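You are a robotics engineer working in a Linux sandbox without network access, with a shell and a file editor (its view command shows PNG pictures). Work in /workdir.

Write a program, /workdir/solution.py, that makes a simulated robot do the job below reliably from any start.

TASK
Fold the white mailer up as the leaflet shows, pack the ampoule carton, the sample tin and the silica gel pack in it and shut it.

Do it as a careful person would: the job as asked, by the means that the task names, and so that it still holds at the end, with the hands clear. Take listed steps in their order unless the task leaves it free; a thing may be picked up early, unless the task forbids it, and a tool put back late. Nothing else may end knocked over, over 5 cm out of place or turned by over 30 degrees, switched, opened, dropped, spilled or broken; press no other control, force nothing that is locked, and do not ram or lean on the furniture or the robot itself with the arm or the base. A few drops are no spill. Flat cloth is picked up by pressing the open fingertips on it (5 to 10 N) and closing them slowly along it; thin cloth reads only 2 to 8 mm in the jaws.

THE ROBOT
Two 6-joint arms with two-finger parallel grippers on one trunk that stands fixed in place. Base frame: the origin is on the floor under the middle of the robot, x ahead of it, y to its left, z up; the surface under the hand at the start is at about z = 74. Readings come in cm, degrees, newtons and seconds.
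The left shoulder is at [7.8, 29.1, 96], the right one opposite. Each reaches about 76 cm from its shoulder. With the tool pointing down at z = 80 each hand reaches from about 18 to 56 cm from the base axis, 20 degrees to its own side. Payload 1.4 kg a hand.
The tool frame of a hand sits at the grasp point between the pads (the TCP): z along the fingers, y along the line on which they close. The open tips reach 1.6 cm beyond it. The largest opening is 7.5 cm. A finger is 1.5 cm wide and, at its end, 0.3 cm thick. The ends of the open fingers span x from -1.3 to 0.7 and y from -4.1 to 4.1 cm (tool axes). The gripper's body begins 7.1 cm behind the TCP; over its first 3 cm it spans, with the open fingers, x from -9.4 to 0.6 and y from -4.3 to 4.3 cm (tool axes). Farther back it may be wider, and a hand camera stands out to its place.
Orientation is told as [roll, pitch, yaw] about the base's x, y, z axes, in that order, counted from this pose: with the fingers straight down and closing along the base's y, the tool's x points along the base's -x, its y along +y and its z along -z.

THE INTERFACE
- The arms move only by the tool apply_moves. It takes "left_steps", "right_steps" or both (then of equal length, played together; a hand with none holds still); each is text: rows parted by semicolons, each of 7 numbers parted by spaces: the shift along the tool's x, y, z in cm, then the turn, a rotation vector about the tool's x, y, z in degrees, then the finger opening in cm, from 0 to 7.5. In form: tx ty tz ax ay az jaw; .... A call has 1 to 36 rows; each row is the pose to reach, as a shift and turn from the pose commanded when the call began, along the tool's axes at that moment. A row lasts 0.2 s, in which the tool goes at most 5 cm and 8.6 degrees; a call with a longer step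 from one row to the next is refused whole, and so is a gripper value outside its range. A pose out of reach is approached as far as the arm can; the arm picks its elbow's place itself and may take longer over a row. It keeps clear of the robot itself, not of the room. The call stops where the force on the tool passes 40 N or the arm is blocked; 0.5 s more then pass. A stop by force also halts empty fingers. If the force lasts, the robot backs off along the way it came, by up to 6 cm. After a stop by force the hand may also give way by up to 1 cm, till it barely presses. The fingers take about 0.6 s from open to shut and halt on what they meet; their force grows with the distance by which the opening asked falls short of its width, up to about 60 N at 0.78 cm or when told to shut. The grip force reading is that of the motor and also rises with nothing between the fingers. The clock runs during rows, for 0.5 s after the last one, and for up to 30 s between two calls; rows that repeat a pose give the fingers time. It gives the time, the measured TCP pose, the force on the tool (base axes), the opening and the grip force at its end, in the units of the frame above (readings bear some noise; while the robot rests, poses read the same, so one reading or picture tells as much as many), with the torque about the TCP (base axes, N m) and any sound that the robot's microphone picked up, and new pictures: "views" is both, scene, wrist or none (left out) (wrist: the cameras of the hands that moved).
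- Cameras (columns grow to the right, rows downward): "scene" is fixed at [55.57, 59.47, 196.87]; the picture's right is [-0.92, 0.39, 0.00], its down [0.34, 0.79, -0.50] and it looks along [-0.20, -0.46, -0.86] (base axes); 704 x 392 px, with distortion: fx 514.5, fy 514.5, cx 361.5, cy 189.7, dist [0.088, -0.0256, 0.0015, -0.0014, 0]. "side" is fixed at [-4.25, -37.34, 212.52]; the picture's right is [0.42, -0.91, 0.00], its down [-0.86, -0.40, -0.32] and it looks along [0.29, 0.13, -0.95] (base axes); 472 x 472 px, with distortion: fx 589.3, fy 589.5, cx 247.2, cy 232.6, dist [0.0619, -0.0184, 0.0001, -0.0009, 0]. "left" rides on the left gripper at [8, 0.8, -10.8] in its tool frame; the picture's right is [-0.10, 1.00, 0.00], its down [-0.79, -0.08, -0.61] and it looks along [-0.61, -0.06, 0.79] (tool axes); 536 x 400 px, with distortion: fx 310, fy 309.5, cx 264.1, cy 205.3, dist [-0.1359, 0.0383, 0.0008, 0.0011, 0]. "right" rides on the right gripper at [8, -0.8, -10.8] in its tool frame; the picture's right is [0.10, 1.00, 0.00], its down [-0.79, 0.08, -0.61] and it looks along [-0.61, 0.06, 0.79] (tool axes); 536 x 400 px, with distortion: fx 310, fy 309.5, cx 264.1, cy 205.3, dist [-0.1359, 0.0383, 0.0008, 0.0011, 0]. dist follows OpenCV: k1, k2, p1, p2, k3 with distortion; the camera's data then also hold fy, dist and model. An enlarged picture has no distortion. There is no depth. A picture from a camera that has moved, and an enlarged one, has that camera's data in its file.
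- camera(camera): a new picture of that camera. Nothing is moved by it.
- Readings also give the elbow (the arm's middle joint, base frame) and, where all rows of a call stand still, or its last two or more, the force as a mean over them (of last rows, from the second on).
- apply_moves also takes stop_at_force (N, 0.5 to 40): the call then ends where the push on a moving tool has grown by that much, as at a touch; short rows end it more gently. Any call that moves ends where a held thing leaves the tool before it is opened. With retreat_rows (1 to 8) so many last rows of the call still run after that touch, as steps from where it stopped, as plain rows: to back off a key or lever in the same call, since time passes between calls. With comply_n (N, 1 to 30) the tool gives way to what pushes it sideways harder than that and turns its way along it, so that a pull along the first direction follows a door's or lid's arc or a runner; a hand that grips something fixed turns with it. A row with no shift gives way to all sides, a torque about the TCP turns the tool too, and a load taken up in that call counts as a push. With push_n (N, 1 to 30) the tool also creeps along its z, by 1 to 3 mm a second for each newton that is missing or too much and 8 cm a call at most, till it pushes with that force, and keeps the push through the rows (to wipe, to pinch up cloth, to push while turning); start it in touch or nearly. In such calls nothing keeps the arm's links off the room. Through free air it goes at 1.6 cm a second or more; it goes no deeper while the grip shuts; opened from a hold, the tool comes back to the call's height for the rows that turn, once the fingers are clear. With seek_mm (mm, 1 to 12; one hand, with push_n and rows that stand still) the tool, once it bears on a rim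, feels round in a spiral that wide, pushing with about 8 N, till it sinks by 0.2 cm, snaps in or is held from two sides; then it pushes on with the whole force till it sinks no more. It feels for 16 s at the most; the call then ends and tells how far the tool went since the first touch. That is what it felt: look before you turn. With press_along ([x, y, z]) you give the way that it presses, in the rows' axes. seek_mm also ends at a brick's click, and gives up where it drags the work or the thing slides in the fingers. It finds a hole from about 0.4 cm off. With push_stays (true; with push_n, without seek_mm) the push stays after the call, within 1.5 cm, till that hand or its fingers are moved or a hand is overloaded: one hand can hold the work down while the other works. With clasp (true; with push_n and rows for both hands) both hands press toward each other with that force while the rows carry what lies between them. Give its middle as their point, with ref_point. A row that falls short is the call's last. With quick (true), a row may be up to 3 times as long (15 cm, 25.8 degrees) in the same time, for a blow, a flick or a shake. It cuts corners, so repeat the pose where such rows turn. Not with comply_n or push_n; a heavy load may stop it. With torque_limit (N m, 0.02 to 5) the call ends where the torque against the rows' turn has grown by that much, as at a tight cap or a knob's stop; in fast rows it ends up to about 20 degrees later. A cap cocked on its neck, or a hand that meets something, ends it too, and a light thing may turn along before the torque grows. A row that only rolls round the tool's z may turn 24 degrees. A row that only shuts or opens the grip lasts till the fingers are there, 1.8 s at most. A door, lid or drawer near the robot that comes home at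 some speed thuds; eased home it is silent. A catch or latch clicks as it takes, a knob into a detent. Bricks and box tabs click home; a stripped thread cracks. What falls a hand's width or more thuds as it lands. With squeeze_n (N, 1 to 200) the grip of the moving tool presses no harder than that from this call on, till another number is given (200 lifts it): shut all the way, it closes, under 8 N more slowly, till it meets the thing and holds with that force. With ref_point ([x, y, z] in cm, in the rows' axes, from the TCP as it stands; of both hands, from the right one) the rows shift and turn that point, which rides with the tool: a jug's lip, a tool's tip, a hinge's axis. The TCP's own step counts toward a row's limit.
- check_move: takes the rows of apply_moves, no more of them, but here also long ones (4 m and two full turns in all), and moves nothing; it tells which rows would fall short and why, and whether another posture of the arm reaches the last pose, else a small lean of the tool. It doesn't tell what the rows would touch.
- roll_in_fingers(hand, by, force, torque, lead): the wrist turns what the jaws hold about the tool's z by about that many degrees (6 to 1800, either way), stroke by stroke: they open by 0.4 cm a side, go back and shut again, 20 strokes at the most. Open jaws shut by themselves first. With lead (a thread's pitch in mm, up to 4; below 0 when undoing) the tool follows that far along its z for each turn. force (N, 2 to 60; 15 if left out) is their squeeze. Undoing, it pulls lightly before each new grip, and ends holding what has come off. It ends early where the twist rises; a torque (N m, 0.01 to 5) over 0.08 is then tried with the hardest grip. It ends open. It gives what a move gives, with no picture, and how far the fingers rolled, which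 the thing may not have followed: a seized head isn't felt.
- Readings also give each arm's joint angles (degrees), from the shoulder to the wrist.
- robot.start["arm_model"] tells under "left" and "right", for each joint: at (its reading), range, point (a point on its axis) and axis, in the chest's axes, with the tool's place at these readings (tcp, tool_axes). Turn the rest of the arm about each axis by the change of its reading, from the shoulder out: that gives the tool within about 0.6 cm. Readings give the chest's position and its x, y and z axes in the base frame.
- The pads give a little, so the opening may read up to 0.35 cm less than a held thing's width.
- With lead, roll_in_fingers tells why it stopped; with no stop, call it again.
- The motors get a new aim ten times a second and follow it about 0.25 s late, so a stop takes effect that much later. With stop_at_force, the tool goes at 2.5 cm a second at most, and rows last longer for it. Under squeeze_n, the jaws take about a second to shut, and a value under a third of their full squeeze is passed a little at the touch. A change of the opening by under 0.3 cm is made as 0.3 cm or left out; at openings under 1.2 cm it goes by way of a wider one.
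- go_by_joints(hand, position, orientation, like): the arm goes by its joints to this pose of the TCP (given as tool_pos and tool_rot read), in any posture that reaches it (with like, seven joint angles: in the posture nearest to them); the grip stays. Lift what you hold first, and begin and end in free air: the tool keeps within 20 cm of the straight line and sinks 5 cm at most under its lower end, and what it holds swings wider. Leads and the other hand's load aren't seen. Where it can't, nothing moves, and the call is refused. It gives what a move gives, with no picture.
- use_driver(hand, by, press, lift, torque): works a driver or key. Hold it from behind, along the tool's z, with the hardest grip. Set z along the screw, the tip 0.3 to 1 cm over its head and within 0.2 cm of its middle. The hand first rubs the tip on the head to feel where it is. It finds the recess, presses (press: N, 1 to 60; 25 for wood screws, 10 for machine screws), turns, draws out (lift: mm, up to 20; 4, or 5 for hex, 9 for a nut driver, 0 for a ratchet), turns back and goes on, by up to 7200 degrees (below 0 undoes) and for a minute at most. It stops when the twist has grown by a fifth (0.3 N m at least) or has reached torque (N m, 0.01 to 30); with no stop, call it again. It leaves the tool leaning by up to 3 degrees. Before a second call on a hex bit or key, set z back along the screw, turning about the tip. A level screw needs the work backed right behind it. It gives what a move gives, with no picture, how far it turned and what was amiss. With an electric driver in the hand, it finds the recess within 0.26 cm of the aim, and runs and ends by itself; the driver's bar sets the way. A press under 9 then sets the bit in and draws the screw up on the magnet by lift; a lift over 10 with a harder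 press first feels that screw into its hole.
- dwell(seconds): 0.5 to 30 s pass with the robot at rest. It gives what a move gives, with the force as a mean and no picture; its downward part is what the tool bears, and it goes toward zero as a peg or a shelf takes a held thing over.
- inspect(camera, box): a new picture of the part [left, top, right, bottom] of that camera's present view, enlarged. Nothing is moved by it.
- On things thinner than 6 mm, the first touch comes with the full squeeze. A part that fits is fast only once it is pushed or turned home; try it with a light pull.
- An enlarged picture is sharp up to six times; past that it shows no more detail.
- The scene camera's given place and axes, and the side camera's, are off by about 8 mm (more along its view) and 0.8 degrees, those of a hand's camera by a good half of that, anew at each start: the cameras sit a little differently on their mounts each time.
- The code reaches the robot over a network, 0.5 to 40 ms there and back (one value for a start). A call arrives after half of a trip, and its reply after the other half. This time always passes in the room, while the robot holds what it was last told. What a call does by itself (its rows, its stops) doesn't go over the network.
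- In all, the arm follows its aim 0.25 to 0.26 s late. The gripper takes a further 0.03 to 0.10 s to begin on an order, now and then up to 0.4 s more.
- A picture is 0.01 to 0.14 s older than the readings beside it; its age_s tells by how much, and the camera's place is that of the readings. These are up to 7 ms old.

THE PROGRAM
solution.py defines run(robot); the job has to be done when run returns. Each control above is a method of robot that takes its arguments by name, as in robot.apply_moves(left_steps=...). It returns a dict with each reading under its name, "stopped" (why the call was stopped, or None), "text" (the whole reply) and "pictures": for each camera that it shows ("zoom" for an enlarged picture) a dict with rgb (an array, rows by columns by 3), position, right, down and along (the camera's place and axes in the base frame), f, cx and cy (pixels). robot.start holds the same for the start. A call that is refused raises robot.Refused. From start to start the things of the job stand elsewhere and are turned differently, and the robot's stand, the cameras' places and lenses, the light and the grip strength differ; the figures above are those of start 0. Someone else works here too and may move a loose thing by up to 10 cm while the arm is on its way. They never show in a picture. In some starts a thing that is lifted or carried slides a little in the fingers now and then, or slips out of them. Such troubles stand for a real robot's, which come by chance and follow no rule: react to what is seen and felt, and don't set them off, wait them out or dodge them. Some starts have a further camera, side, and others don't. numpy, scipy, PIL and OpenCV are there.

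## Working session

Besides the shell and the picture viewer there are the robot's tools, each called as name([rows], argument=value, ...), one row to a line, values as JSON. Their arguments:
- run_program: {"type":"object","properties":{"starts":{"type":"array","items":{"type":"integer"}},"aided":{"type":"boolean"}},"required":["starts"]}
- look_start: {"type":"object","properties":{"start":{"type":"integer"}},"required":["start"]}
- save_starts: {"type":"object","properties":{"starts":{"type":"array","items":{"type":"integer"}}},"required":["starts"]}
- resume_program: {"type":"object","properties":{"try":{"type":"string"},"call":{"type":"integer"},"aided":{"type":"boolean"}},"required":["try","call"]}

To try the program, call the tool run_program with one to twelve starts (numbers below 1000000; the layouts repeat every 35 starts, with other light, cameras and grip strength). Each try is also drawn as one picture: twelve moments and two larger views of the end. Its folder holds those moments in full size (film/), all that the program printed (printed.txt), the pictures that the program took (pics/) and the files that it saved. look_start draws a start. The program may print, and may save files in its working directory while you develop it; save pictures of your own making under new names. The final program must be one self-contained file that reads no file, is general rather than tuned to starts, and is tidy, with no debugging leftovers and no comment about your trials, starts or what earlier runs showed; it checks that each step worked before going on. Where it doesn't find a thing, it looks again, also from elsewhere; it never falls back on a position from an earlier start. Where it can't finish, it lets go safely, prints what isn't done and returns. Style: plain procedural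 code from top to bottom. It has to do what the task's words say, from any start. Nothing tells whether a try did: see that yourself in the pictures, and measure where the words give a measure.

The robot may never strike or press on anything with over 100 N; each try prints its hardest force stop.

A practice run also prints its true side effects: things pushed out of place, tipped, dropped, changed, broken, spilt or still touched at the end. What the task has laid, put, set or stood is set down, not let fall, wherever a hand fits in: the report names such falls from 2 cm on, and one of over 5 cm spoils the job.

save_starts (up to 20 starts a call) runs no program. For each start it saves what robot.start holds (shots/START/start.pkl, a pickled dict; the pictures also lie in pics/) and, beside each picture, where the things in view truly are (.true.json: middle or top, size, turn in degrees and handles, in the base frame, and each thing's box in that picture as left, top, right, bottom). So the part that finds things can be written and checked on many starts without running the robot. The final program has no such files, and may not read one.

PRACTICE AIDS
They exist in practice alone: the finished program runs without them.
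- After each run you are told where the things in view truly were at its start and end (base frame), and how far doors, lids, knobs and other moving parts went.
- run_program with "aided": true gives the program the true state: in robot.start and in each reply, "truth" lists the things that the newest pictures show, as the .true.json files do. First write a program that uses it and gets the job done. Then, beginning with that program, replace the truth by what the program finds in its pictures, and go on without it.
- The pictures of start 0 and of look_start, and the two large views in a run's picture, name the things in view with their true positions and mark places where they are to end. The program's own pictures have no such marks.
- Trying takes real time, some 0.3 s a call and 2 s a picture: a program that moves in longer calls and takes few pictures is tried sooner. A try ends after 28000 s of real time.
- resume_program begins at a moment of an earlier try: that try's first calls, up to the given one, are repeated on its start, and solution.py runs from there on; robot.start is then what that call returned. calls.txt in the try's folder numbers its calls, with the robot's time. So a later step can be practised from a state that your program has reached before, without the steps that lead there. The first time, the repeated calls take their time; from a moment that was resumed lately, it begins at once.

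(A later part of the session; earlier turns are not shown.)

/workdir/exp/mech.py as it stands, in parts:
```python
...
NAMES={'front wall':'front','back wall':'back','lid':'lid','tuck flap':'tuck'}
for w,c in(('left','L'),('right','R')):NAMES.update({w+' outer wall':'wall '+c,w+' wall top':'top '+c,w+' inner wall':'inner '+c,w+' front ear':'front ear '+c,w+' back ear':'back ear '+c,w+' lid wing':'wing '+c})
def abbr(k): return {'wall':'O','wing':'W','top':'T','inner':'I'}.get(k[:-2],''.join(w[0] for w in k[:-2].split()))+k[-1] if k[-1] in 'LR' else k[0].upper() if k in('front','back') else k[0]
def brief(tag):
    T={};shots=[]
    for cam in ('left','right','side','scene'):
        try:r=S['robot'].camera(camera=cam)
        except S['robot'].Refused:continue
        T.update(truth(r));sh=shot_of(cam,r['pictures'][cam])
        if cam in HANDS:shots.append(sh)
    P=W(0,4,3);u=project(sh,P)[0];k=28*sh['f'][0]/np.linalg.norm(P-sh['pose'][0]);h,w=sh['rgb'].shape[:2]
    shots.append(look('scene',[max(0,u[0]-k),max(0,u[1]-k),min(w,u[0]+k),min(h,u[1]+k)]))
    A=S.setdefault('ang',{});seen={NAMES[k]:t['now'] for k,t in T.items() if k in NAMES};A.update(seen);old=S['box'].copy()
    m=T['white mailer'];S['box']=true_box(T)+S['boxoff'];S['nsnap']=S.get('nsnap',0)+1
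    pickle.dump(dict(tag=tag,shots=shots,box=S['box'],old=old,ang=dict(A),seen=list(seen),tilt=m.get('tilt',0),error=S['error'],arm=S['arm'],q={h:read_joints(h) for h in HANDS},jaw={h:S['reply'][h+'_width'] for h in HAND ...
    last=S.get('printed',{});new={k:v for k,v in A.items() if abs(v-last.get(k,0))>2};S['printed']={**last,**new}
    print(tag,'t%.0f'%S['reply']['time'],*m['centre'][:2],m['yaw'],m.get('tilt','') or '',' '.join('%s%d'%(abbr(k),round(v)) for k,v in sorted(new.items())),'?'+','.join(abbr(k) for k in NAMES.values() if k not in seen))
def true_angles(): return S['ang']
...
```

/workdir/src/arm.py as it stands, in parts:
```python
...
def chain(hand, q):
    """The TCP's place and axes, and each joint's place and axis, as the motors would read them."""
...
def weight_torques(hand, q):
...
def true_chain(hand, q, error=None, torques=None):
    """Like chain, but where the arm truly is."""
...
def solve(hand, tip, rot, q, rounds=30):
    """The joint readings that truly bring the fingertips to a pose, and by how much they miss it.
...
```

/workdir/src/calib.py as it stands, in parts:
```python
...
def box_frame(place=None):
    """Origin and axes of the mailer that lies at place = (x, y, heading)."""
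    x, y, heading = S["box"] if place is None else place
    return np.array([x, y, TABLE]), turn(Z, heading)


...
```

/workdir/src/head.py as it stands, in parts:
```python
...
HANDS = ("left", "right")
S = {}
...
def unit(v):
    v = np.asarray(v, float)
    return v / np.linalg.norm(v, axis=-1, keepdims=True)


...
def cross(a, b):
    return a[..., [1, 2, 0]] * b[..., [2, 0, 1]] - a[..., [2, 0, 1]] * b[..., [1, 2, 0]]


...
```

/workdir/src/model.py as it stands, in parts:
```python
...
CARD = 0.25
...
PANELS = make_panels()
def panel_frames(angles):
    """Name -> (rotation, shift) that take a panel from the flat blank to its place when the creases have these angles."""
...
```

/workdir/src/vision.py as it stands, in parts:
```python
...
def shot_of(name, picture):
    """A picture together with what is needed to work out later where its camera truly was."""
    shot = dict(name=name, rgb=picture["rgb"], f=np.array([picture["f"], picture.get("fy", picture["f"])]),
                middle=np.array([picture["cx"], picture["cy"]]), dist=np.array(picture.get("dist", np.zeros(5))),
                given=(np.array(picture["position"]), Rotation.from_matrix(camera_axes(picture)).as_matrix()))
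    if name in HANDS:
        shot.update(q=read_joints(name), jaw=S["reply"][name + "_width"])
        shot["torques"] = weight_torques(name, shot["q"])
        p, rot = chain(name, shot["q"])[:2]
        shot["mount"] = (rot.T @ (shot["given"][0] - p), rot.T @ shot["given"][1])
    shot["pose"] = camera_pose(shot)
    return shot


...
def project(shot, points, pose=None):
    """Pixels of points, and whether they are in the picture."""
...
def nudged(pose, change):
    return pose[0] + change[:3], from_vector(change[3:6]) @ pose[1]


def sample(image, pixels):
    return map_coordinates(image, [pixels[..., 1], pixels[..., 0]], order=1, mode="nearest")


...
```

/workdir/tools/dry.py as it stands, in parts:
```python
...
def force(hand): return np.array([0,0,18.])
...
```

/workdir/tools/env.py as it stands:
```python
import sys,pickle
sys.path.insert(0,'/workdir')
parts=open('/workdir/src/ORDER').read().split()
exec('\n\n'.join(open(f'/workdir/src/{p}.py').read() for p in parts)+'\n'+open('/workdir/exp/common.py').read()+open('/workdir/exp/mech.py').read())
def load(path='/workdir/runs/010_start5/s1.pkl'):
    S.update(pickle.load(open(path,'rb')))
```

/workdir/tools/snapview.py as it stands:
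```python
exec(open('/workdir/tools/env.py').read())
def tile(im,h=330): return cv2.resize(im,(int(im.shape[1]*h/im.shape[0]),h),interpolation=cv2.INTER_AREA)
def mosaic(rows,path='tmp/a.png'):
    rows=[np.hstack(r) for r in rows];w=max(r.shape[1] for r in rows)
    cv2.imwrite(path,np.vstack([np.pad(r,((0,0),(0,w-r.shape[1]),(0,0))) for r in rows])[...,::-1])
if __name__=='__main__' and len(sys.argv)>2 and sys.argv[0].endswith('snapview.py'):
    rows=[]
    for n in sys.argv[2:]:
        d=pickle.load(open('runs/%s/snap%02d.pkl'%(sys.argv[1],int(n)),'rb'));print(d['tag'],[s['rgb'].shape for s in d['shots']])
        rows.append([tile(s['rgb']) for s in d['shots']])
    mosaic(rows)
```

View /workdir/tmp/a.png

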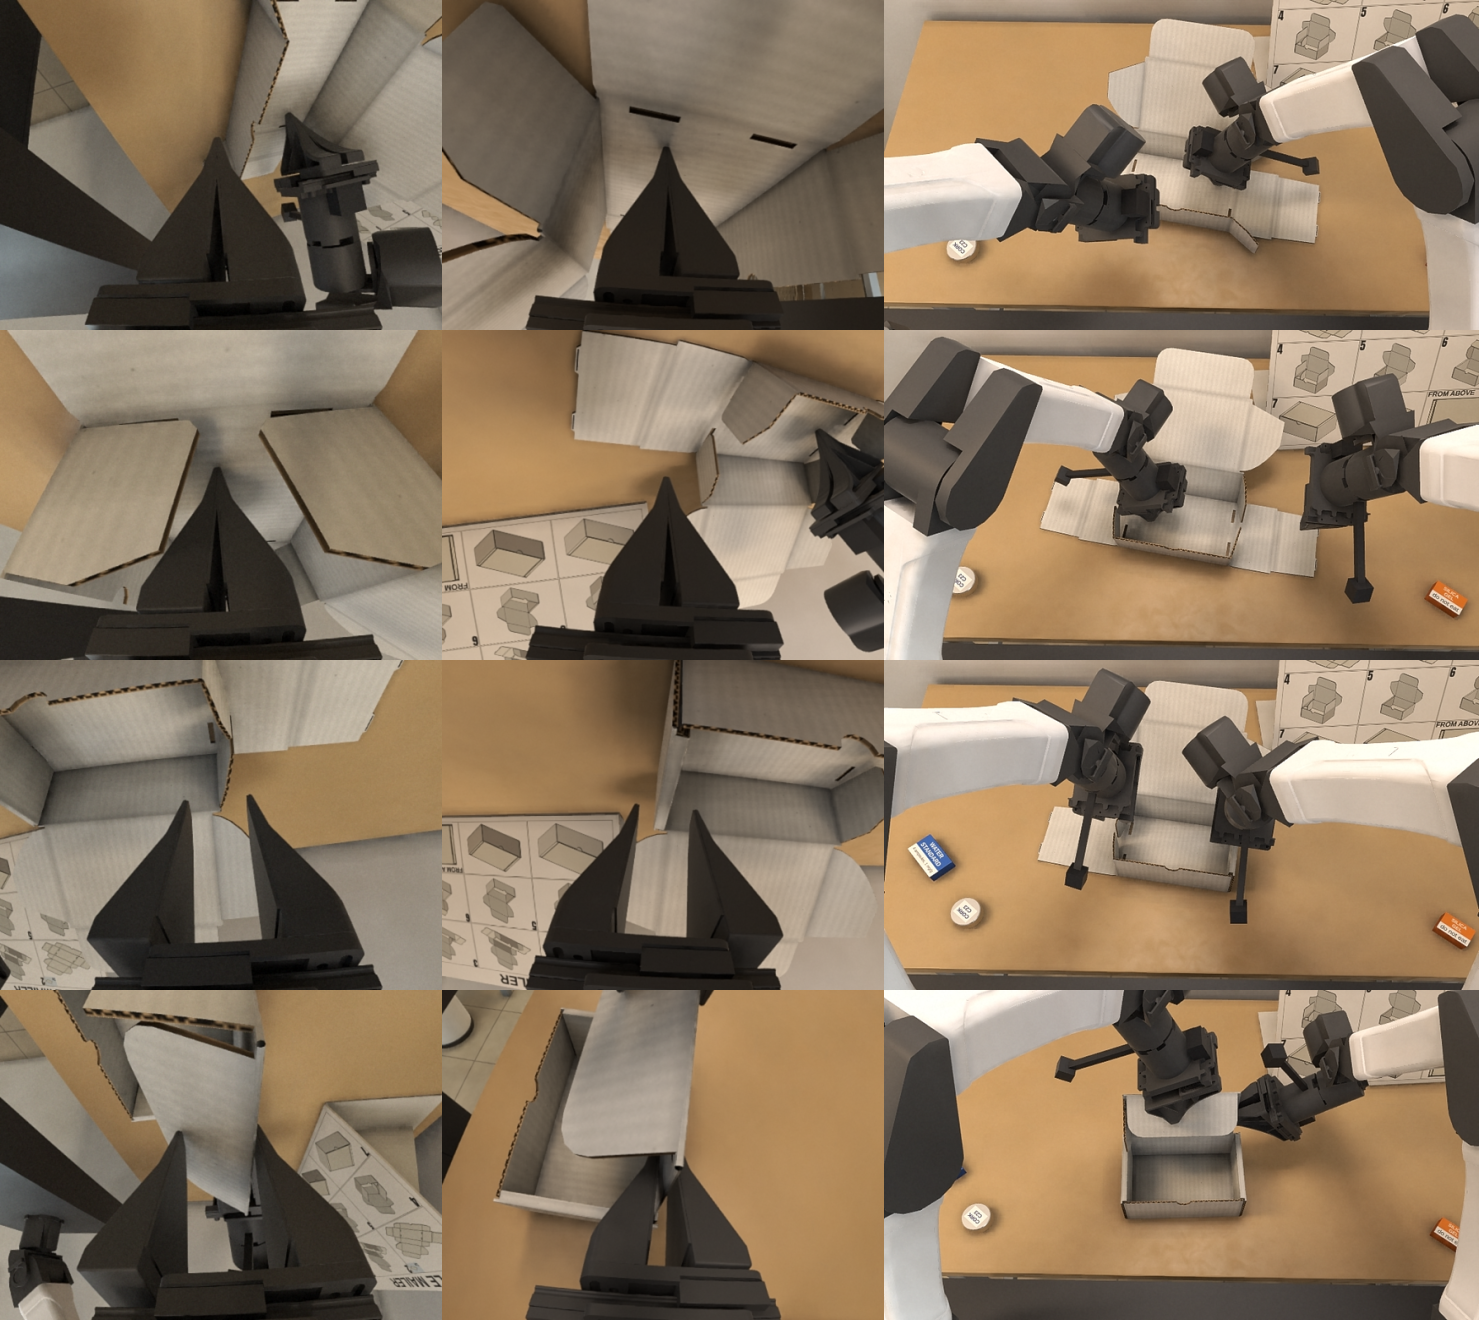

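```bash
cd /workdir && cat > src/survey.py <<'E'
# ---------------------------------------------------------------- finding the mailer's place and creases
NAMES = list(PANELS)
GRID = 20  # cells per cm in the map of the flat blank


def lineage(name):
    return [name] + lineage(PANELS[name][0]) if name else []


def make_map():
    """For each cell of the flat blank the number of its panel, or -1."""
    cells = np.full((64 * GRID, 64 * GRID), -1, np.int16)
    for number, panel in enumerate(PANELS.values()):
        cv2.fillPoly(cells, [np.round(((np.array(panel[3]) + 32) * GRID - 0.5) * 8).astype(np.int32)], number, shift=3)
    return cells


def panel_at(points):
    cell = np.clip((points[..., :2] + 32) * GRID, 0, 64 * GRID - 1).astype(int)
    return PANEL_MAP[cell[..., 1], cell[..., 0]]


def make_rims():
    """Points on the panels' rims: panel number, place on the flat blank, way off the panel, whether it is a cut edge."""
    rims = []
    for number, (name, panel) in enumerate(PANELS.items()):
        corners = np.array(panel[3])
        for a, b in zip(corners, np.roll(corners, -1, 0)):
            count = max(1, int(np.linalg.norm(b - a) / 0.45))
            out = unit([b[1] - a[1], a[0] - b[0]])
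            for p in a + np.outer((np.arange(count) + 0.5) / count, b - a):
                way = out if panel_at(p - 0.15 * out) == number else -out
                other = panel_at(p + 0.15 * way)
                joined = other >= 0 and (NAMES[other] == panel[0] or PANELS[NAMES[other]][0] == name)
                if not (abs(p[0]) > 22.8 and 1.9 < abs(p[1]) < 4.4):
                    rims.append((number, (*p, CARD / 2), (*way, 0), not joined))
    rims += [(0, (8.75 * sx + 0.24 * e, sy * y, CARD / 2), (-e, 0, 0), True)
             for sx in (1, -1) for sy in (1, -1) for y in (2.3, 2.8, 3.4, 4.0) for e in (1, -1)]
    return [np.array(column) for column in zip(*rims)]


PANEL_MAP = make_map()
RIM_PANEL, RIM_POINT, RIM_OUT, RIM_CUT = make_rims()
MOVES = np.array([[crease in lineage(name) for name in NAMES] for crease in NAMES])  # which panels a crease carries


def arm_balls(hand, q, jaw, camera=True):
    """Balls (x, y, z, radius) that together cover an arm."""
    p, rot, points, _ = true_chain(hand, q)
    tool = lambda *v: p + rot @ v
    links = [(points[1], points[2], 6, 6), (points[2], points[3], 5.5, 4.5), (points[3], points[4], 4.5, 4.5),
             (points[4], tool(-4.4, 0, -16.6), 4.5, 4), (tool(-4.4, 0, -16.6), tool(-4.4, 0, -10), 4, 4.5)]
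    for s in (1, -1):
        links += [(tool(0, s * (jaw / 2 + 0.2), 1.2), tool(-2.6, s * (jaw / 2 + 0.8), -5), 0.8, 3.3),
                  (tool(-1.5, 3 * s, -7.5), tool(-7.5, 3 * s, -7.5), 2.3, 2.3)]
    if camera:
        links += [(tool(0, 0, -13), tool(8, 0, -12.3), 1.2, 1.2), (tool(8, 0, -12.3), tool(9, 0, -13), 2.2, 2.2)]
    return np.vstack([np.linspace([*a, ra], [*b, rb], 2 + int(2 * np.linalg.norm(b - a) / min(ra, rb)))
                      for a, b, ra, rb in links])


def prepare(shot, arms):
    """Add to a shot how white each pixel is, from 0 (as brown as the table) to 1 (card), and where the arms hide things."""
    image = cv2.GaussianBlur(shot["rgb"].astype(np.float32), (0, 0), 0.8) + 6
    brown, white = S["tints"][shot["name"]]
    shot["white"] = (np.log(image[..., 2] / image[..., 0]) - brown) / (white - brown)
    hidden = np.zeros(image.shape[:2], np.uint8)
    for hand, (q, jaw) in arms.items():
        balls = arm_balls(hand, q, jaw, hand != shot["name"])
        local = (balls[:, :3] - shot["pose"][0]) @ shot["pose"][1]
        for pixel, (x, y, z), radius in zip(project(shot, balls[:, :3])[0], local, balls[:, 3]):
            if z > radius and x * x + y * y < 3 * z * z:
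                cv2.circle(hidden, np.round(pixel).astype(int).tolist(), int(radius * shot["f"][0] / z), 1, -1)
    shot["hidden"] = hidden
    return shot


def placed_panels(box, angles):
    """The rotations and shifts that take each panel from the flat blank to the base frame."""
    origin, axes = box_frame(box)
    frames = panel_frames(angles)
    return np.array([axes @ frames[n][0] for n in NAMES]), np.array([origin + axes @ frames[n][1] for n in NAMES])


def card_along(eye, points, rots, shifts):
    """For rays from the eye through the points: how far before (below 0) or behind them card is first met."""
    way = points - eye
    start, local = np.einsum("kji,kj->ki", rots, eye - shifts), np.einsum("kji,nj->kni", rots, way)
    t = (CARD / 2 - start[:, 2:]) / (local[..., 2] + 1e-9)
    met = (t > 0) & (panel_at(start[:, None] + t[..., None] * local) == np.arange(len(rots))[:, None])
    return (np.where(met, t, 9).min(0) - 1) * np.linalg.norm(way, axis=1)


def rims_in(shot, pose, rots, shifts, chosen):
    """The chosen rim points at which white should turn to brown in a picture.

    Gives their numbers, places, pixels, outward directions in the picture and outward pixels per cm of movement."""
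    number = np.nonzero(chosen)[0]
    rot, cut = rots[RIM_PANEL[number]], RIM_CUT[number]
    points = np.einsum("nij,nj->ni", rot, RIM_POINT[number]) + shifts[RIM_PANEL[number]]
    out, view = np.einsum("nij,nj->ni", rot, RIM_OUT[number]), unit(pose[0] - points)
    facing = (rot[:, :, 2] * view).sum(1)
    points += rot[:, :, 2] * (np.sign(facing) * CARD / 2)[:, None] + out * np.where(cut, 0, 0.08)[:, None]
    pixels, inside = project(shot, points, pose)
    across = unit(cross(cross(out, rot[:, :, 2]), view) + 1e-9)
    across *= np.sign((across * out).sum(1, keepdims=True))
    keep = inside & (np.abs(facing) > 0.1)
    keep[keep] = shot["hidden"][pixels[keep, 1].astype(int), pixels[keep, 0].astype(int)] == 0
    keep[keep] = card_along(pose[0], points[keep] - 0.15 * across[keep], rots, shifts) > -0.3
    keep[keep] = ((cut & ((out * view).sum(1) > 0.3))[keep]
                  | (card_along(pose[0], points[keep] + 0.4 * across[keep], rots, shifts) > 50))
    number, points, pixels, across, along = (v[keep] for v in (number, points, pixels, across, cross(out, rot[:, :, 2])))
    tangent = unit(project(shot, points + 0.01 * along, pose)[0] - pixels + 1e-12)
    moved = (project(shot, points + 0.01 * across, pose)[0] - pixels) / 0.01
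    outward = unit(moved - tangent * (moved * tangent).sum(1, keepdims=True) + 1e-12)
    return number, points, pixels, outward, across * (moved * outward).sum(1, keepdims=True)


def edge_profiles(shot, pixels, outward, radius):
    """How clearly white turns to brown, from 0 to 1, at each whole pixel from -radius to radius along the outward way."""
    line = sample(shot["white"], pixels[:, None] + np.arange(-radius - 1.5, radius + 2)[None, :, None] * outward[:, None])
    drop = np.minimum(line[:, :-3], 1.1) - np.maximum(line[:, 3:], -0.1)
    return np.clip(drop - 0.1, 0, None) / (drop.clip(0.1) + 0.25) * np.clip(2.5 * line[:, :-3] - 0.75, 0, 1)


def search_place(shots, box, angles, chosen, reach):
    """The best place for the mailer within reach cm of box, judged by the chosen rim points."""
    rots, shifts = placed_panels(box, angles)
    steps = np.linspace(-reach, reach, 17)
    tries = np.stack(np.meshgrid(steps, steps, 4 * steps), -1).reshape(-1, 3)
    score = -((tries / (reach, reach, 4 * reach)) ** 2).sum(1)
    for shot in shots:
        _, points, pixels, outward, gain = (v[::2] for v in rims_in(shot, shot["pose"], rots, shifts, chosen))
        if len(points):
            scale = np.median(np.linalg.norm(gain, axis=1))
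            radius, slack = int(2 * reach * scale) + 2, max(1, int(reach / 12 * scale + 0.5))
            profiles = cv2.dilate(edge_profiles(shot, pixels, outward, radius).astype(np.float32), np.ones((1, 2 * slack + 1)))
            profiles[:, [0, -1]] = 0
            spin = np.radians((cross(Z, points - box_frame(box)[0]) * gain).sum(1))
            moved = np.clip(np.c_[gain[:, :2], spin] @ tries.T + radius + 0.5, 0, 2 * radius).astype(int)
            score += np.take_along_axis(profiles, moved, 1).sum(0)
    return box + tries[score.argmax()]


def search_crease(shots, box, angles, name, low, high, carried=True):
    """Angles of one crease and how well each fits the pictures."""
    chosen = MOVES[NAMES.index(name)][RIM_PANEL] if carried else RIM_PANEL == NAMES.index(name)
    tries, scores = np.arange(low, high + 0.1, 2.5), []
    for angle in tries:
        rots, shifts = placed_panels(box, {**angles, name: angle})
        score = 0
        for shot in shots:
            _, _, pixels, outward, gain = rims_in(shot, shot["pose"], rots, shifts, chosen)
            profiles = edge_profiles(shot, pixels, outward, 6)
            profiles *= np.abs(np.arange(-6, 7)) <= 1 + 0.15 * np.linalg.norm(gain, axis=1, keepdims=True)
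            bare = sample(shot["white"], pixels - 5 * outward) < 0.25
            score += (profiles.max(1) - 0.12 - 0.3 * bare).sum()
        scores.append(score)
    return tries, np.array(scores)


def refine(shots, box, angles, doubt):
    """Fit the place and all creases closely. doubt tells how far each crease may be from its angle.

    Gives the place, the angles, and how many rim points of each panel were found and were in view."""
    count = 3 + len(NAMES)
    spread = np.r_[1, 1, 4, [doubt.get(name, 1.5) for name in NAMES]]
    for shot in shots:
        spread = np.r_[spread, np.repeat((0.1, 0.4) if shot["name"] in HANDS else (0.04, 0.01), 3)]
    spread[3], change = 1e-3, np.zeros(len(spread))
    for tolerance in (0.35, 0.25, 0.15, 0.1):
        now = {name: angles.get(name, 0) + change[3 + i] for i, name in enumerate(NAMES)}
        rots, shifts = placed_panels(box + change[:3], now)
        hinges = np.einsum("kij,kj->ki", rots, [(*panel[1], CARD / 2) for panel in PANELS.values()]) + shifts
        axes = np.einsum("kij,kj->ki", rots, [(*panel[2], 0) for panel in PANELS.values()])
        rows, offsets, panels, seen = [], [], [], []
        for i, shot in enumerate(shots):
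            own = slice(count + 6 * i, count + 6 * i + 6)
            pose = nudged(shot["pose"], change[own])
            number, points, pixels, outward, gain = rims_in(shot, pose, rots, shifts, RIM_PANEL >= 0)
            scale = np.linalg.norm(gain, axis=1, keepdims=True)
            profiles = edge_profiles(shot, pixels, outward, 16)
            best = (profiles * np.exp(-0.5 * (np.arange(-15.9, 17) / (1 + 2 * tolerance * scale)) ** 2)).argmax(1)
            around = np.clip(best[:, None] + np.arange(-2, 3), 0, 32)
            mass = np.take_along_axis(profiles, around, 1) ** 2 + 1e-9
            clear = mass[:, 2] > 0.06
            gain, jac = gain / scale, np.zeros((len(points), len(spread)))
            jac[:, :2], jac[:, 2] = gain[:, :2], np.radians((cross(Z, points - box_frame(box)[0]) * gain).sum(1))
            jac[:, 3:count] = (np.radians((cross(axes[:, None], points - hinges[:, None]) * gain).sum(2))
                               * MOVES[:, RIM_PANEL[number]]).T
            jac[:, own] = np.c_[-gain, -np.radians(cross(points - pose[0], gain))]
            rows.append(jac[clear])
            offsets.append((((mass * around).sum(1) / mass.sum(1) - 16) / scale[:, 0])[clear])
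            panels.append(RIM_PANEL[number][clear])
            seen.append(RIM_PANEL[number])
        jac, offsets, panels, seen = np.vstack(rows), *map(np.concatenate, (offsets, panels, seen))
        step = np.zeros(len(spread))
        for _ in range(5):
            weight = 1 / (1 + ((offsets - jac @ step) / tolerance) ** 2) ** 2 / 0.25 ** 2
            normal = jac.T @ (jac * weight[:, None]) + np.diag(1 / spread ** 2)
            step = np.linalg.solve(normal, jac.T @ (weight * offsets) - change / spread ** 2)
        change += step
    found = np.bincount(panels[np.abs(offsets - jac @ step) < 0.15], minlength=len(NAMES))
    return dict(box=box + change[:3], angles={name: angles.get(name, 0) + change[3 + i] for i, name in enumerate(NAMES)},
                found=dict(zip(NAMES, found)), seen=dict(zip(NAMES, np.bincount(seen, minlength=len(NAMES)))),
                spread=np.sqrt(np.diag(np.linalg.inv(normal)))[:count], cameras=change[count:])


def fit_mailer(shots, box, angles, ranges, reach=1.5):
    """Find the mailer near box. ranges holds (low, high) for the creases that may have moved far from their angles."""
    angles = dict(angles)
    steady = ~MOVES[[NAMES.index(name) for name in ranges]].any(0)[RIM_PANEL]
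    for part in (1, 0.4):
        box = search_place(shots, box, angles, steady, part * reach)
    for name in sorted(ranges, key=NAMES.index):
        carried = not any(name in lineage(other)[1:] for other in ranges)
        tries, scores = search_crease(shots, box, angles, name, *ranges[name], carried)
        angles[name] = tries[(scores - np.abs(tries - angles.get(name, 0)) / 30).argmax()]
    return refine(shots, box, angles, {name: 5 if abs(angles.get(name, 0)) > 3 else 1 for name in NAMES})
E
cat src/ORDER; echo "head model arm vision calib touch survey" > src/ORDER
cat > tools/fitview.py <<'E'
exec(open('/workdir/tools/snapview.py').read().split("if __name__")[0])
import time,glob
NAMES=list(PANELS)
def tints(shot):
    im=cv2.GaussianBlur(shot['rgb'].astype('f4'),(0,0),.8)+6;c=np.log(im[...,2]/im[...,0]);P=np.array([[x,y,CARD] for x in np.arange(-30,30,.7) for y in np.arange(-20,35,.7)])
    return c
def load_snap(f):
    d=pickle.load(open(f,'rb'));S['error']=d['error'];S['arm']=d['arm'];S['box']=d['box']
    d0=pickle.load(open(f[:-6]+'01.pkl','rb'));S['tints']={}
    for sh in d0['shots']:
        c=tints(sh);o,a=box_frame(d0['box']);P=np.array([[x,y,CARD] for x in np.arange(-30,30,.7) for y in np.arange(-20,35,.7)]);u,ins=project(sh,P@a.T+o);on=panel_at(P)>=0
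        v=sample(c,u);br=sample(sh['rgb'][...,0],u)>100;S['tints'][sh['name']]=(np.percentile(v[ins&~on&br],30),np.median(v[ins&on&br]))
    for sh in d['shots']:prepare(sh,{h:(d['q'][h],d['jaw'][h]) for h in HANDS})
    return d
def overlay(sh,box,ang,h=400):
    k=h/sh['rgb'].shape[0];im=tile(sh['rgb'],h).copy();rots,shifts=placed_panels(box,ang)
    cs,_=cv2.findContours(tile(sh['hidden'],h),cv2.RETR_LIST,cv2.CHAIN_APPROX_NONE);cv2.drawContours(im,cs,-1,(0,0,255),1)
    n,P,u,o,g=rims_in(sh,sh['pose'],rots,shifts,RIM_PANEL>=0);e=edge_profiles(sh,u,o,2).max(1)
    for p,v in zip(u,e):cv2.circle(im,tuple(((p+.5)*k).astype(int).tolist()),1,(0,200,0) if v>.25 else (255,0,0),-1)
    return im
E
sed -i 's/^NAMES={/TNAMES={/; s/NAMES.update/TNAMES.update/; s/seen={NAMES\[k\]:t\[.now.\] for k,t in T.items() if k in NAMES}/seen={TNAMES[k]:t["now"] for k,t in T.items() if k in TNAMES}/; s/for k in NAMES.values() if/for k in TNAMES.values() if/' exp/mech.py
cat > tmp/v1.py <<'E'
exec(open('/workdir/tools/fitview.py').read())
rows=[]
for n in (5,12,16):
    d=load_snap('runs/088_start16/snap%02d.pkl'%n);t=time.time();r=fit_mailer(d['shots'],d['old'],d['ang'],{});print(time.time()-t,r['box']-d['box'],{abbr(k):round(v-d['ang'].get(k,0)) for k,v in r['angles'].items() if abs(v-d['ang'].get(k,0))>1.5},r['cameras'])
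    rows.append([overlay(s,r['box'],r['angles'],370) for s in d['shots']])
print(S['tints']);mosaic(rows)
E
python3 tmp/v1.py
```

```text
head model arm vision calib touch
0.08345842361450195 [-0.11 -0.21 -0.54] {'beR': 3} [-0.01 -0.02  0.01 -0.13 -0.05 -0.08  0.07  0.02  0.14  0.4  -0.19 -0.12 -0.01 -0.   -0.   -0.    0.   -0.  ]
0.08863353729248047 [-0.07 -0.21 -0.19] {'B': 8} [-0.02 -0.04  0.03 -0.25 -0.02 -0.09 -0.03  0.02 -0.02  0.17 -0.02  0.01  0.01  0.    0.01  0.   -0.    0.  ]
0.07716846466064453 [ 0.01 -0.17 -0.26] {'t': -2} [ 0.01 -0.02  0.02 -0.01  0.06  0.05 -0.08  0.02 -0.   -0.02  0.3   0.11  0.01  0.    0.01  0.   -0.    0.  ]
{'left': (np.float32(-0.57875824), np.float32(-0.14303909)), 'right': (np.float32(-0.628099), np.float32(-0.2133564)), 'scene': (np.float32(-0.63559264), np.float32(-0.21723768))}
```

View /workdir/tmp/a.png

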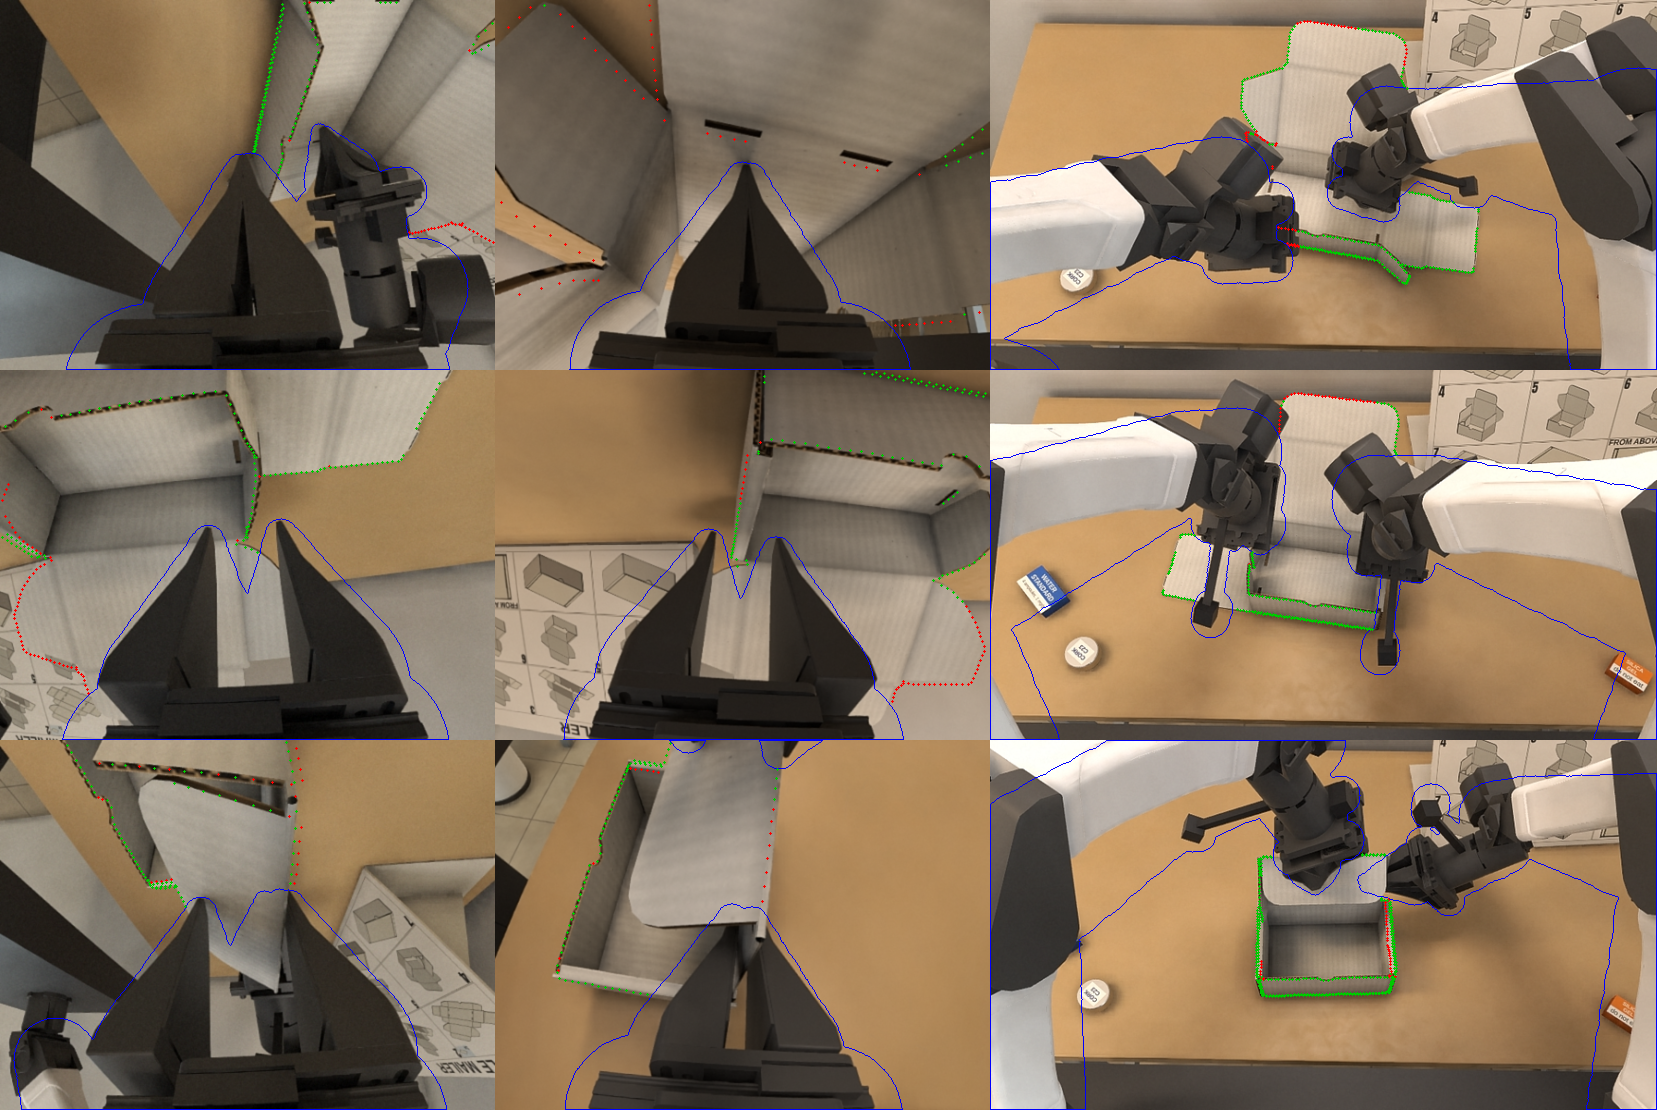

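```bash
cd /workdir && python3 - <<'E'
s=open('src/survey.py').read()
s=s.replace("""    links = [(points[1], points[2], 6, 6), (points[2], points[3], 5.5, 4.5), (points[3], points[4], 4.5, 4.5),
             (points[4], tool(-4.4, 0, -16.6), 4.5, 4), (tool(-4.4, 0, -16.6), tool(-4.4, 0, -10), 4, 4.5)]""",
"""    wrist = tool(-4.4, 0, -16.6)
    motor = wrist + 7 * unit(points[4] - wrist)
    links = [(points[1], points[2], 6, 6), (points[2], points[3], 7, 5), (points[3], motor, 4.5, 4.5),
             (motor, wrist, 4, 4), (wrist, tool(-4.4, 0, -10), 4, 4.5)]""")
s=s.replace("np.repeat((0.1, 0.4) if shot[\"name\"] in HANDS else (0.04, 0.01), 3)","np.repeat((0.1, 0.4) if shot[\"name\"] in HANDS else (0.04, 0.01), 3) * (1 + shot.get(\"load\", 0) / 8)")
open('src/survey.py','w').write(s)
s=open('src/vision.py').read()
s=s.replace("""        shot["torques"] = weight_torques(name, shot["q"])
        p, rot = chain(name, shot["q"])[:2]
""","""        p, rot, points, axes = chain(name, shot["q"])
        load = force(name) * (np.linalg.norm(force(name)) > 7)
        shot.update(load=np.linalg.norm(load), torques=weight_torques(name, shot["q"]) + cross(axes, (p - points) / 100) @ load)
""")
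open('src/vision.py','w').write(s)
E
cat > tmp/v2.py <<'E'
exec(open('/workdir/tools/fitview.py').read())
R={'lift_wing':{'wing L':(0,60)},'crease_front':{'front':(0,40)},'back_over':{'back':(40,110),'lid':(-50,10),'back ear L':(-70,10),'back ear R':(-70,10)},
'front_over':{'front':(10,110),'front ear L':(-70,10),'front ear R':(-70,10),'back ear L':(-70,10)},'L back ear':{'back':(60,95),'back ear L':(-70,110)},'L ears':{'front':(60,95),'front ear L':(-70,110)},
'R back ear':{'back':(60,95),'back ear R':(-70,110)},'R ears':{'front':(60,95),'front ear R':(-70,110)},'nudged':{'front':(60,95),'back':(60,95)},'raised R':{'wall R':(0,95),'top R':(0,80)},'raised L':{'wall L':(0,95),'top L':(0,80)},
'R wing':{'lid':(-30,20),'wing R':(0,175)},'tuck':{'tuck':(0,140),'wing L':(0,120)},'shut':{'lid':(30,95)}}
rng=np.random.default_rng(0)
for f in sorted(glob.glob(sys.argv[1]+'/snap*.pkl')):
    d=load_snap(f)
    if 'start40' in f and f[-6:-4]>'15':continue
    rg=R.get(d['tag'],{});a={k:v+rng.normal()*2*(abs(v)>3) for k,v in d['ang'].items()}
    for k in rg:a[k]=np.clip(a.get(k,0)+rng.normal()*10,*rg[k])
    t=time.time();r=fit_mailer(d['shots'],d['box']+rng.uniform(-1,1,3)*(1.2,1.2,5),a,rg);e=r['box']-d['box']
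    if f.endswith('01.pkl'):e0=e;print(f,e0)
    bad={abbr(k):'%+d(%d/%d)'%(round(v-d['ang'][k]),r['found'][k],r['seen'][k]) for k,v in r['angles'].items() if k in d['seen'] and abs(v-d['ang'][k])>(3 if k in rg else 5)}
    if bad or np.abs((e-e0)/(.12,.12,.5)).max()>1:print(f[-6:-4],d['tag'],'%.1fs'%(time.time()-t),e-e0,bad)
E
python3 tmp/v2.py 'runs/088*'
```

```text
runs/088_start16/snap01.pkl [-0.1  -0.14 -0.34]
04 back_over 0.3s [-0.04  0.01 -0.06] {'beR': '-28(10/40)'}
07 L ears 0.2s [ 0.02 -0.11 -0.18] {'feL': '-80(13/27)'}
09 R ears 0.2s [ 0.06 -0.08 -0.29] {'feR': '-82(29/65)'}
11 raised R 0.2s [ 0.04 -0.05  0.17] {'OR': '+4(12/46)', 'TR': '+11(16/29)'}
13 raised L 0.2s [-0.06 -0.08 -0.17] {'TL': '+14(4/25)'}
14 rolled L 0.1s [ 0.13 -0.09  0.12] {'TR': '+5(6/8)'}
15 R wing 0.2s [-0.04 -0.   -0.15] {'l': '+3(0/5)', 'WR': '-3(20/28)', 'beL': '-6(0/25)'}
16 tuck 0.3s [ 0.11 -0.04  0.1 ] {'t': '-20(43/106)'}
18 shut 0.1s [ 0.07 -0.12  0.55] {'l': '-6(55/104)'}
runs/088_start40/snap01.pkl [-0.02  0.21  0.34]
04 back_over 0.4s [ 0.02 -0.02 -0.23] {'beR': '+4(18/30)'}
05 front_over 0.3s [-0.06 -0.11 -0.02] {'feR': '+20(5/19)'}
06 L back ear 0.2s [-0.13 -0.03 -0.53] {}
09 R ears 0.2s [-0.09 -0.03 -0.39] {'feR': '-5(20/25)'}
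10 nudged 0.1s [-0.08 -0.03 -0.85] {}
11 raised R 0.3s [-0.09 -0.09 -0.42] {'TR': '-4(1/3)'}
12 rolled R 0.1s [-0.12 -0.05 -0.09] {}
13 raised L 0.2s [-0.14 -0.13 -0.41] {'OL': '-4(36/48)', 'TL': '+18(0/2)'}
14 rolled L 0.1s [-0.01  0.1  -0.3 ] {'beL': '-6(14/38)'}
15 R wing 0.3s [-0.16  0.04 -1.14] {'l': '+6(38/66)', 'WR': '+130(2/8)'}
runs/088_start75/snap01.pkl [-0.06  0.09  0.25]
03 crease_front 0.1s [-0.11  0.2  -0.25] {}
04 back_over 0.4s [ 0.03 -0.12  0.03] {'l': '+7(0/6)', 'beR': '+4(17/30)'}
05 front_over 0.3s [-0.16  0.13 -0.21] {'feR': '+5(9/10)'}
06 L back ear 0.2s [-0.22 -0.01 -0.69] {}
07 L ears 0.2s [-0.23 -0.02 -0.77] {'feL': '-79(7/32)'}
08 R back ear 0.2s [-0.17  0.02 -0.19] {}
09 R ears 0.2s [-0.12  0.09 -0.04] {}
11 raised R 0.2s [-0.19  0.28 -0.2 ] {'OR': '-6(22/44)', 'TR': '+11(0/2)'}
13 raised L 0.2s [-0.06  0.03 -0.84] {'feL': '-6(6/28)'}
14 rolled L 0.1s [-0.03  0.12  0.05] {}
15 R wing 0.2s [-0.34  0.   -0.48] {'l': '+4(5/12)', 'IR': '-5(0/16)', 'feL': '-5(7/25)'}
16 tuck 0.3s [-0.19 -0.06  0.11] {}
17 braced 0.1s [-0.1  -0.15  0.72] {}
18 shut 0.2s [-0.01 -0.22 -0.11] {'l': '-5(110/155)', 'OR': '+6(15/36)'}
```

```bash
cd /workdir && python3 - <<'E'
s=open('src/survey.py').read()
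s=s.replace("""    chosen = MOVES[NAMES.index(name)][RIM_PANEL] if carried else RIM_PANEL == NAMES.index(name)
""","""    chosen = ~MOVES[[NAMES.index(other) for other in unsettled]].any(0)[RIM_PANEL]
""").replace("def search_crease(shots, box, angles, name, low, high, carried=True):","def search_crease(shots, box, angles, name, low, high, unsettled=()):")
s=s.replace("""    for name in sorted(ranges, key=NAMES.index):
        carried = not any(name in lineage(other)[1:] for other in ranges)
        tries, scores = search_crease(shots, box, angles, name, *ranges[name], carried)
""","""    order = sorted(ranges, key=NAMES.index)
    for i, name in enumerate(order):
        tries, scores = search_crease(shots, box, angles, name, *ranges[name], order[i + 1:])
""")
s=s.replace("score += (profiles.max(1) - 0.12 - 0.3 * bare).sum()","score += (profiles.max(1) - 0.12 - 0.3 * bare) @ (0.5 + 0.5 * (shot[\"name\"] in HANDS) + 0 * bare)")
open('src/survey.py','w').write(s)
E
python3 tmp/v2.py 'runs/088*' | grep -v "{}"
```

```text
runs/088_start16/snap01.pkl [-0.1  -0.14 -0.34]
04 back_over 1.0s [-0.03  0.02 -0.04] {'l': '+4(3/7)', 'beR': '-25(1/31)'}
09 R ears 0.9s [ 0.03 -0.06 -0.32] {'F': '+17(68/167)', 'feR': '-82(23/58)'}
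13 raised L 0.7s [-0.06 -0.04 -0.31] {'OL': '+5(35/60)', 'TL': '-10(1/5)'}
14 rolled L 0.1s [ 0.13 -0.09  0.12] {'TR': '+5(6/8)'}
15 R wing 0.8s [-0.04 -0.   -0.15] {'l': '+3(0/5)', 'WR': '-3(20/28)', 'beL': '-6(0/25)'}
18 shut 0.2s [ 0.07 -0.12  0.55] {'l': '-6(55/104)'}
runs/088_start40/snap01.pkl [-0.02  0.21  0.34]
04 back_over 1.0s [ 0.02 -0.02 -0.23] {'beR': '+4(18/30)'}
05 front_over 1.2s [-0.06 -0.12 -0.  ] {'feR': '-7(2/36)'}
07 L ears 0.8s [-0.05 -0.08 -0.27] {'F': '+4(16/22)'}
09 R ears 0.9s [-0.09 -0.03 -0.39] {'feR': '-5(20/25)'}
11 raised R 0.8s [-0.09 -0.09 -0.42] {'TR': '-4(1/3)'}
13 raised L 0.6s [-0.14 -0.13 -0.41] {'OL': '-4(36/48)', 'TL': '+18(0/2)'}
14 rolled L 0.1s [-0.01  0.1  -0.3 ] {'beL': '-6(14/38)'}
15 R wing 0.7s [-0.14  0.03 -1.02] {'l': '+6(38/62)', 'WR': '+12(6/21)'}
runs/088_start75/snap01.pkl [-0.06  0.09  0.25]
04 back_over 1.0s [ 0.05 -0.09  0.07] {'beR': '+5(17/30)'}
05 front_over 1.1s [-0.17  0.13 -0.2 ] {'feR': '+3(10/11)'}
07 L ears 0.7s [-0.22 -0.03 -0.77] {'feL': '-3(3/21)'}
09 R ears 0.9s [-0.11  0.06 -0.03] {'F': '+21(76/128)', 'feR': '+3(6/7)'}
11 raised R 0.7s [-0.16  0.27 -0.12] {'OR': '-12(17/45)', 'TR': '+30(0/2)'}
13 raised L 0.6s [-0.07  0.   -0.69] {'feL': '-6(6/28)'}
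15 R wing 0.8s [-0.23 -0.03 -0.73] {'IR': '-5(0/15)', 'feL': '-5(6/26)'}
```

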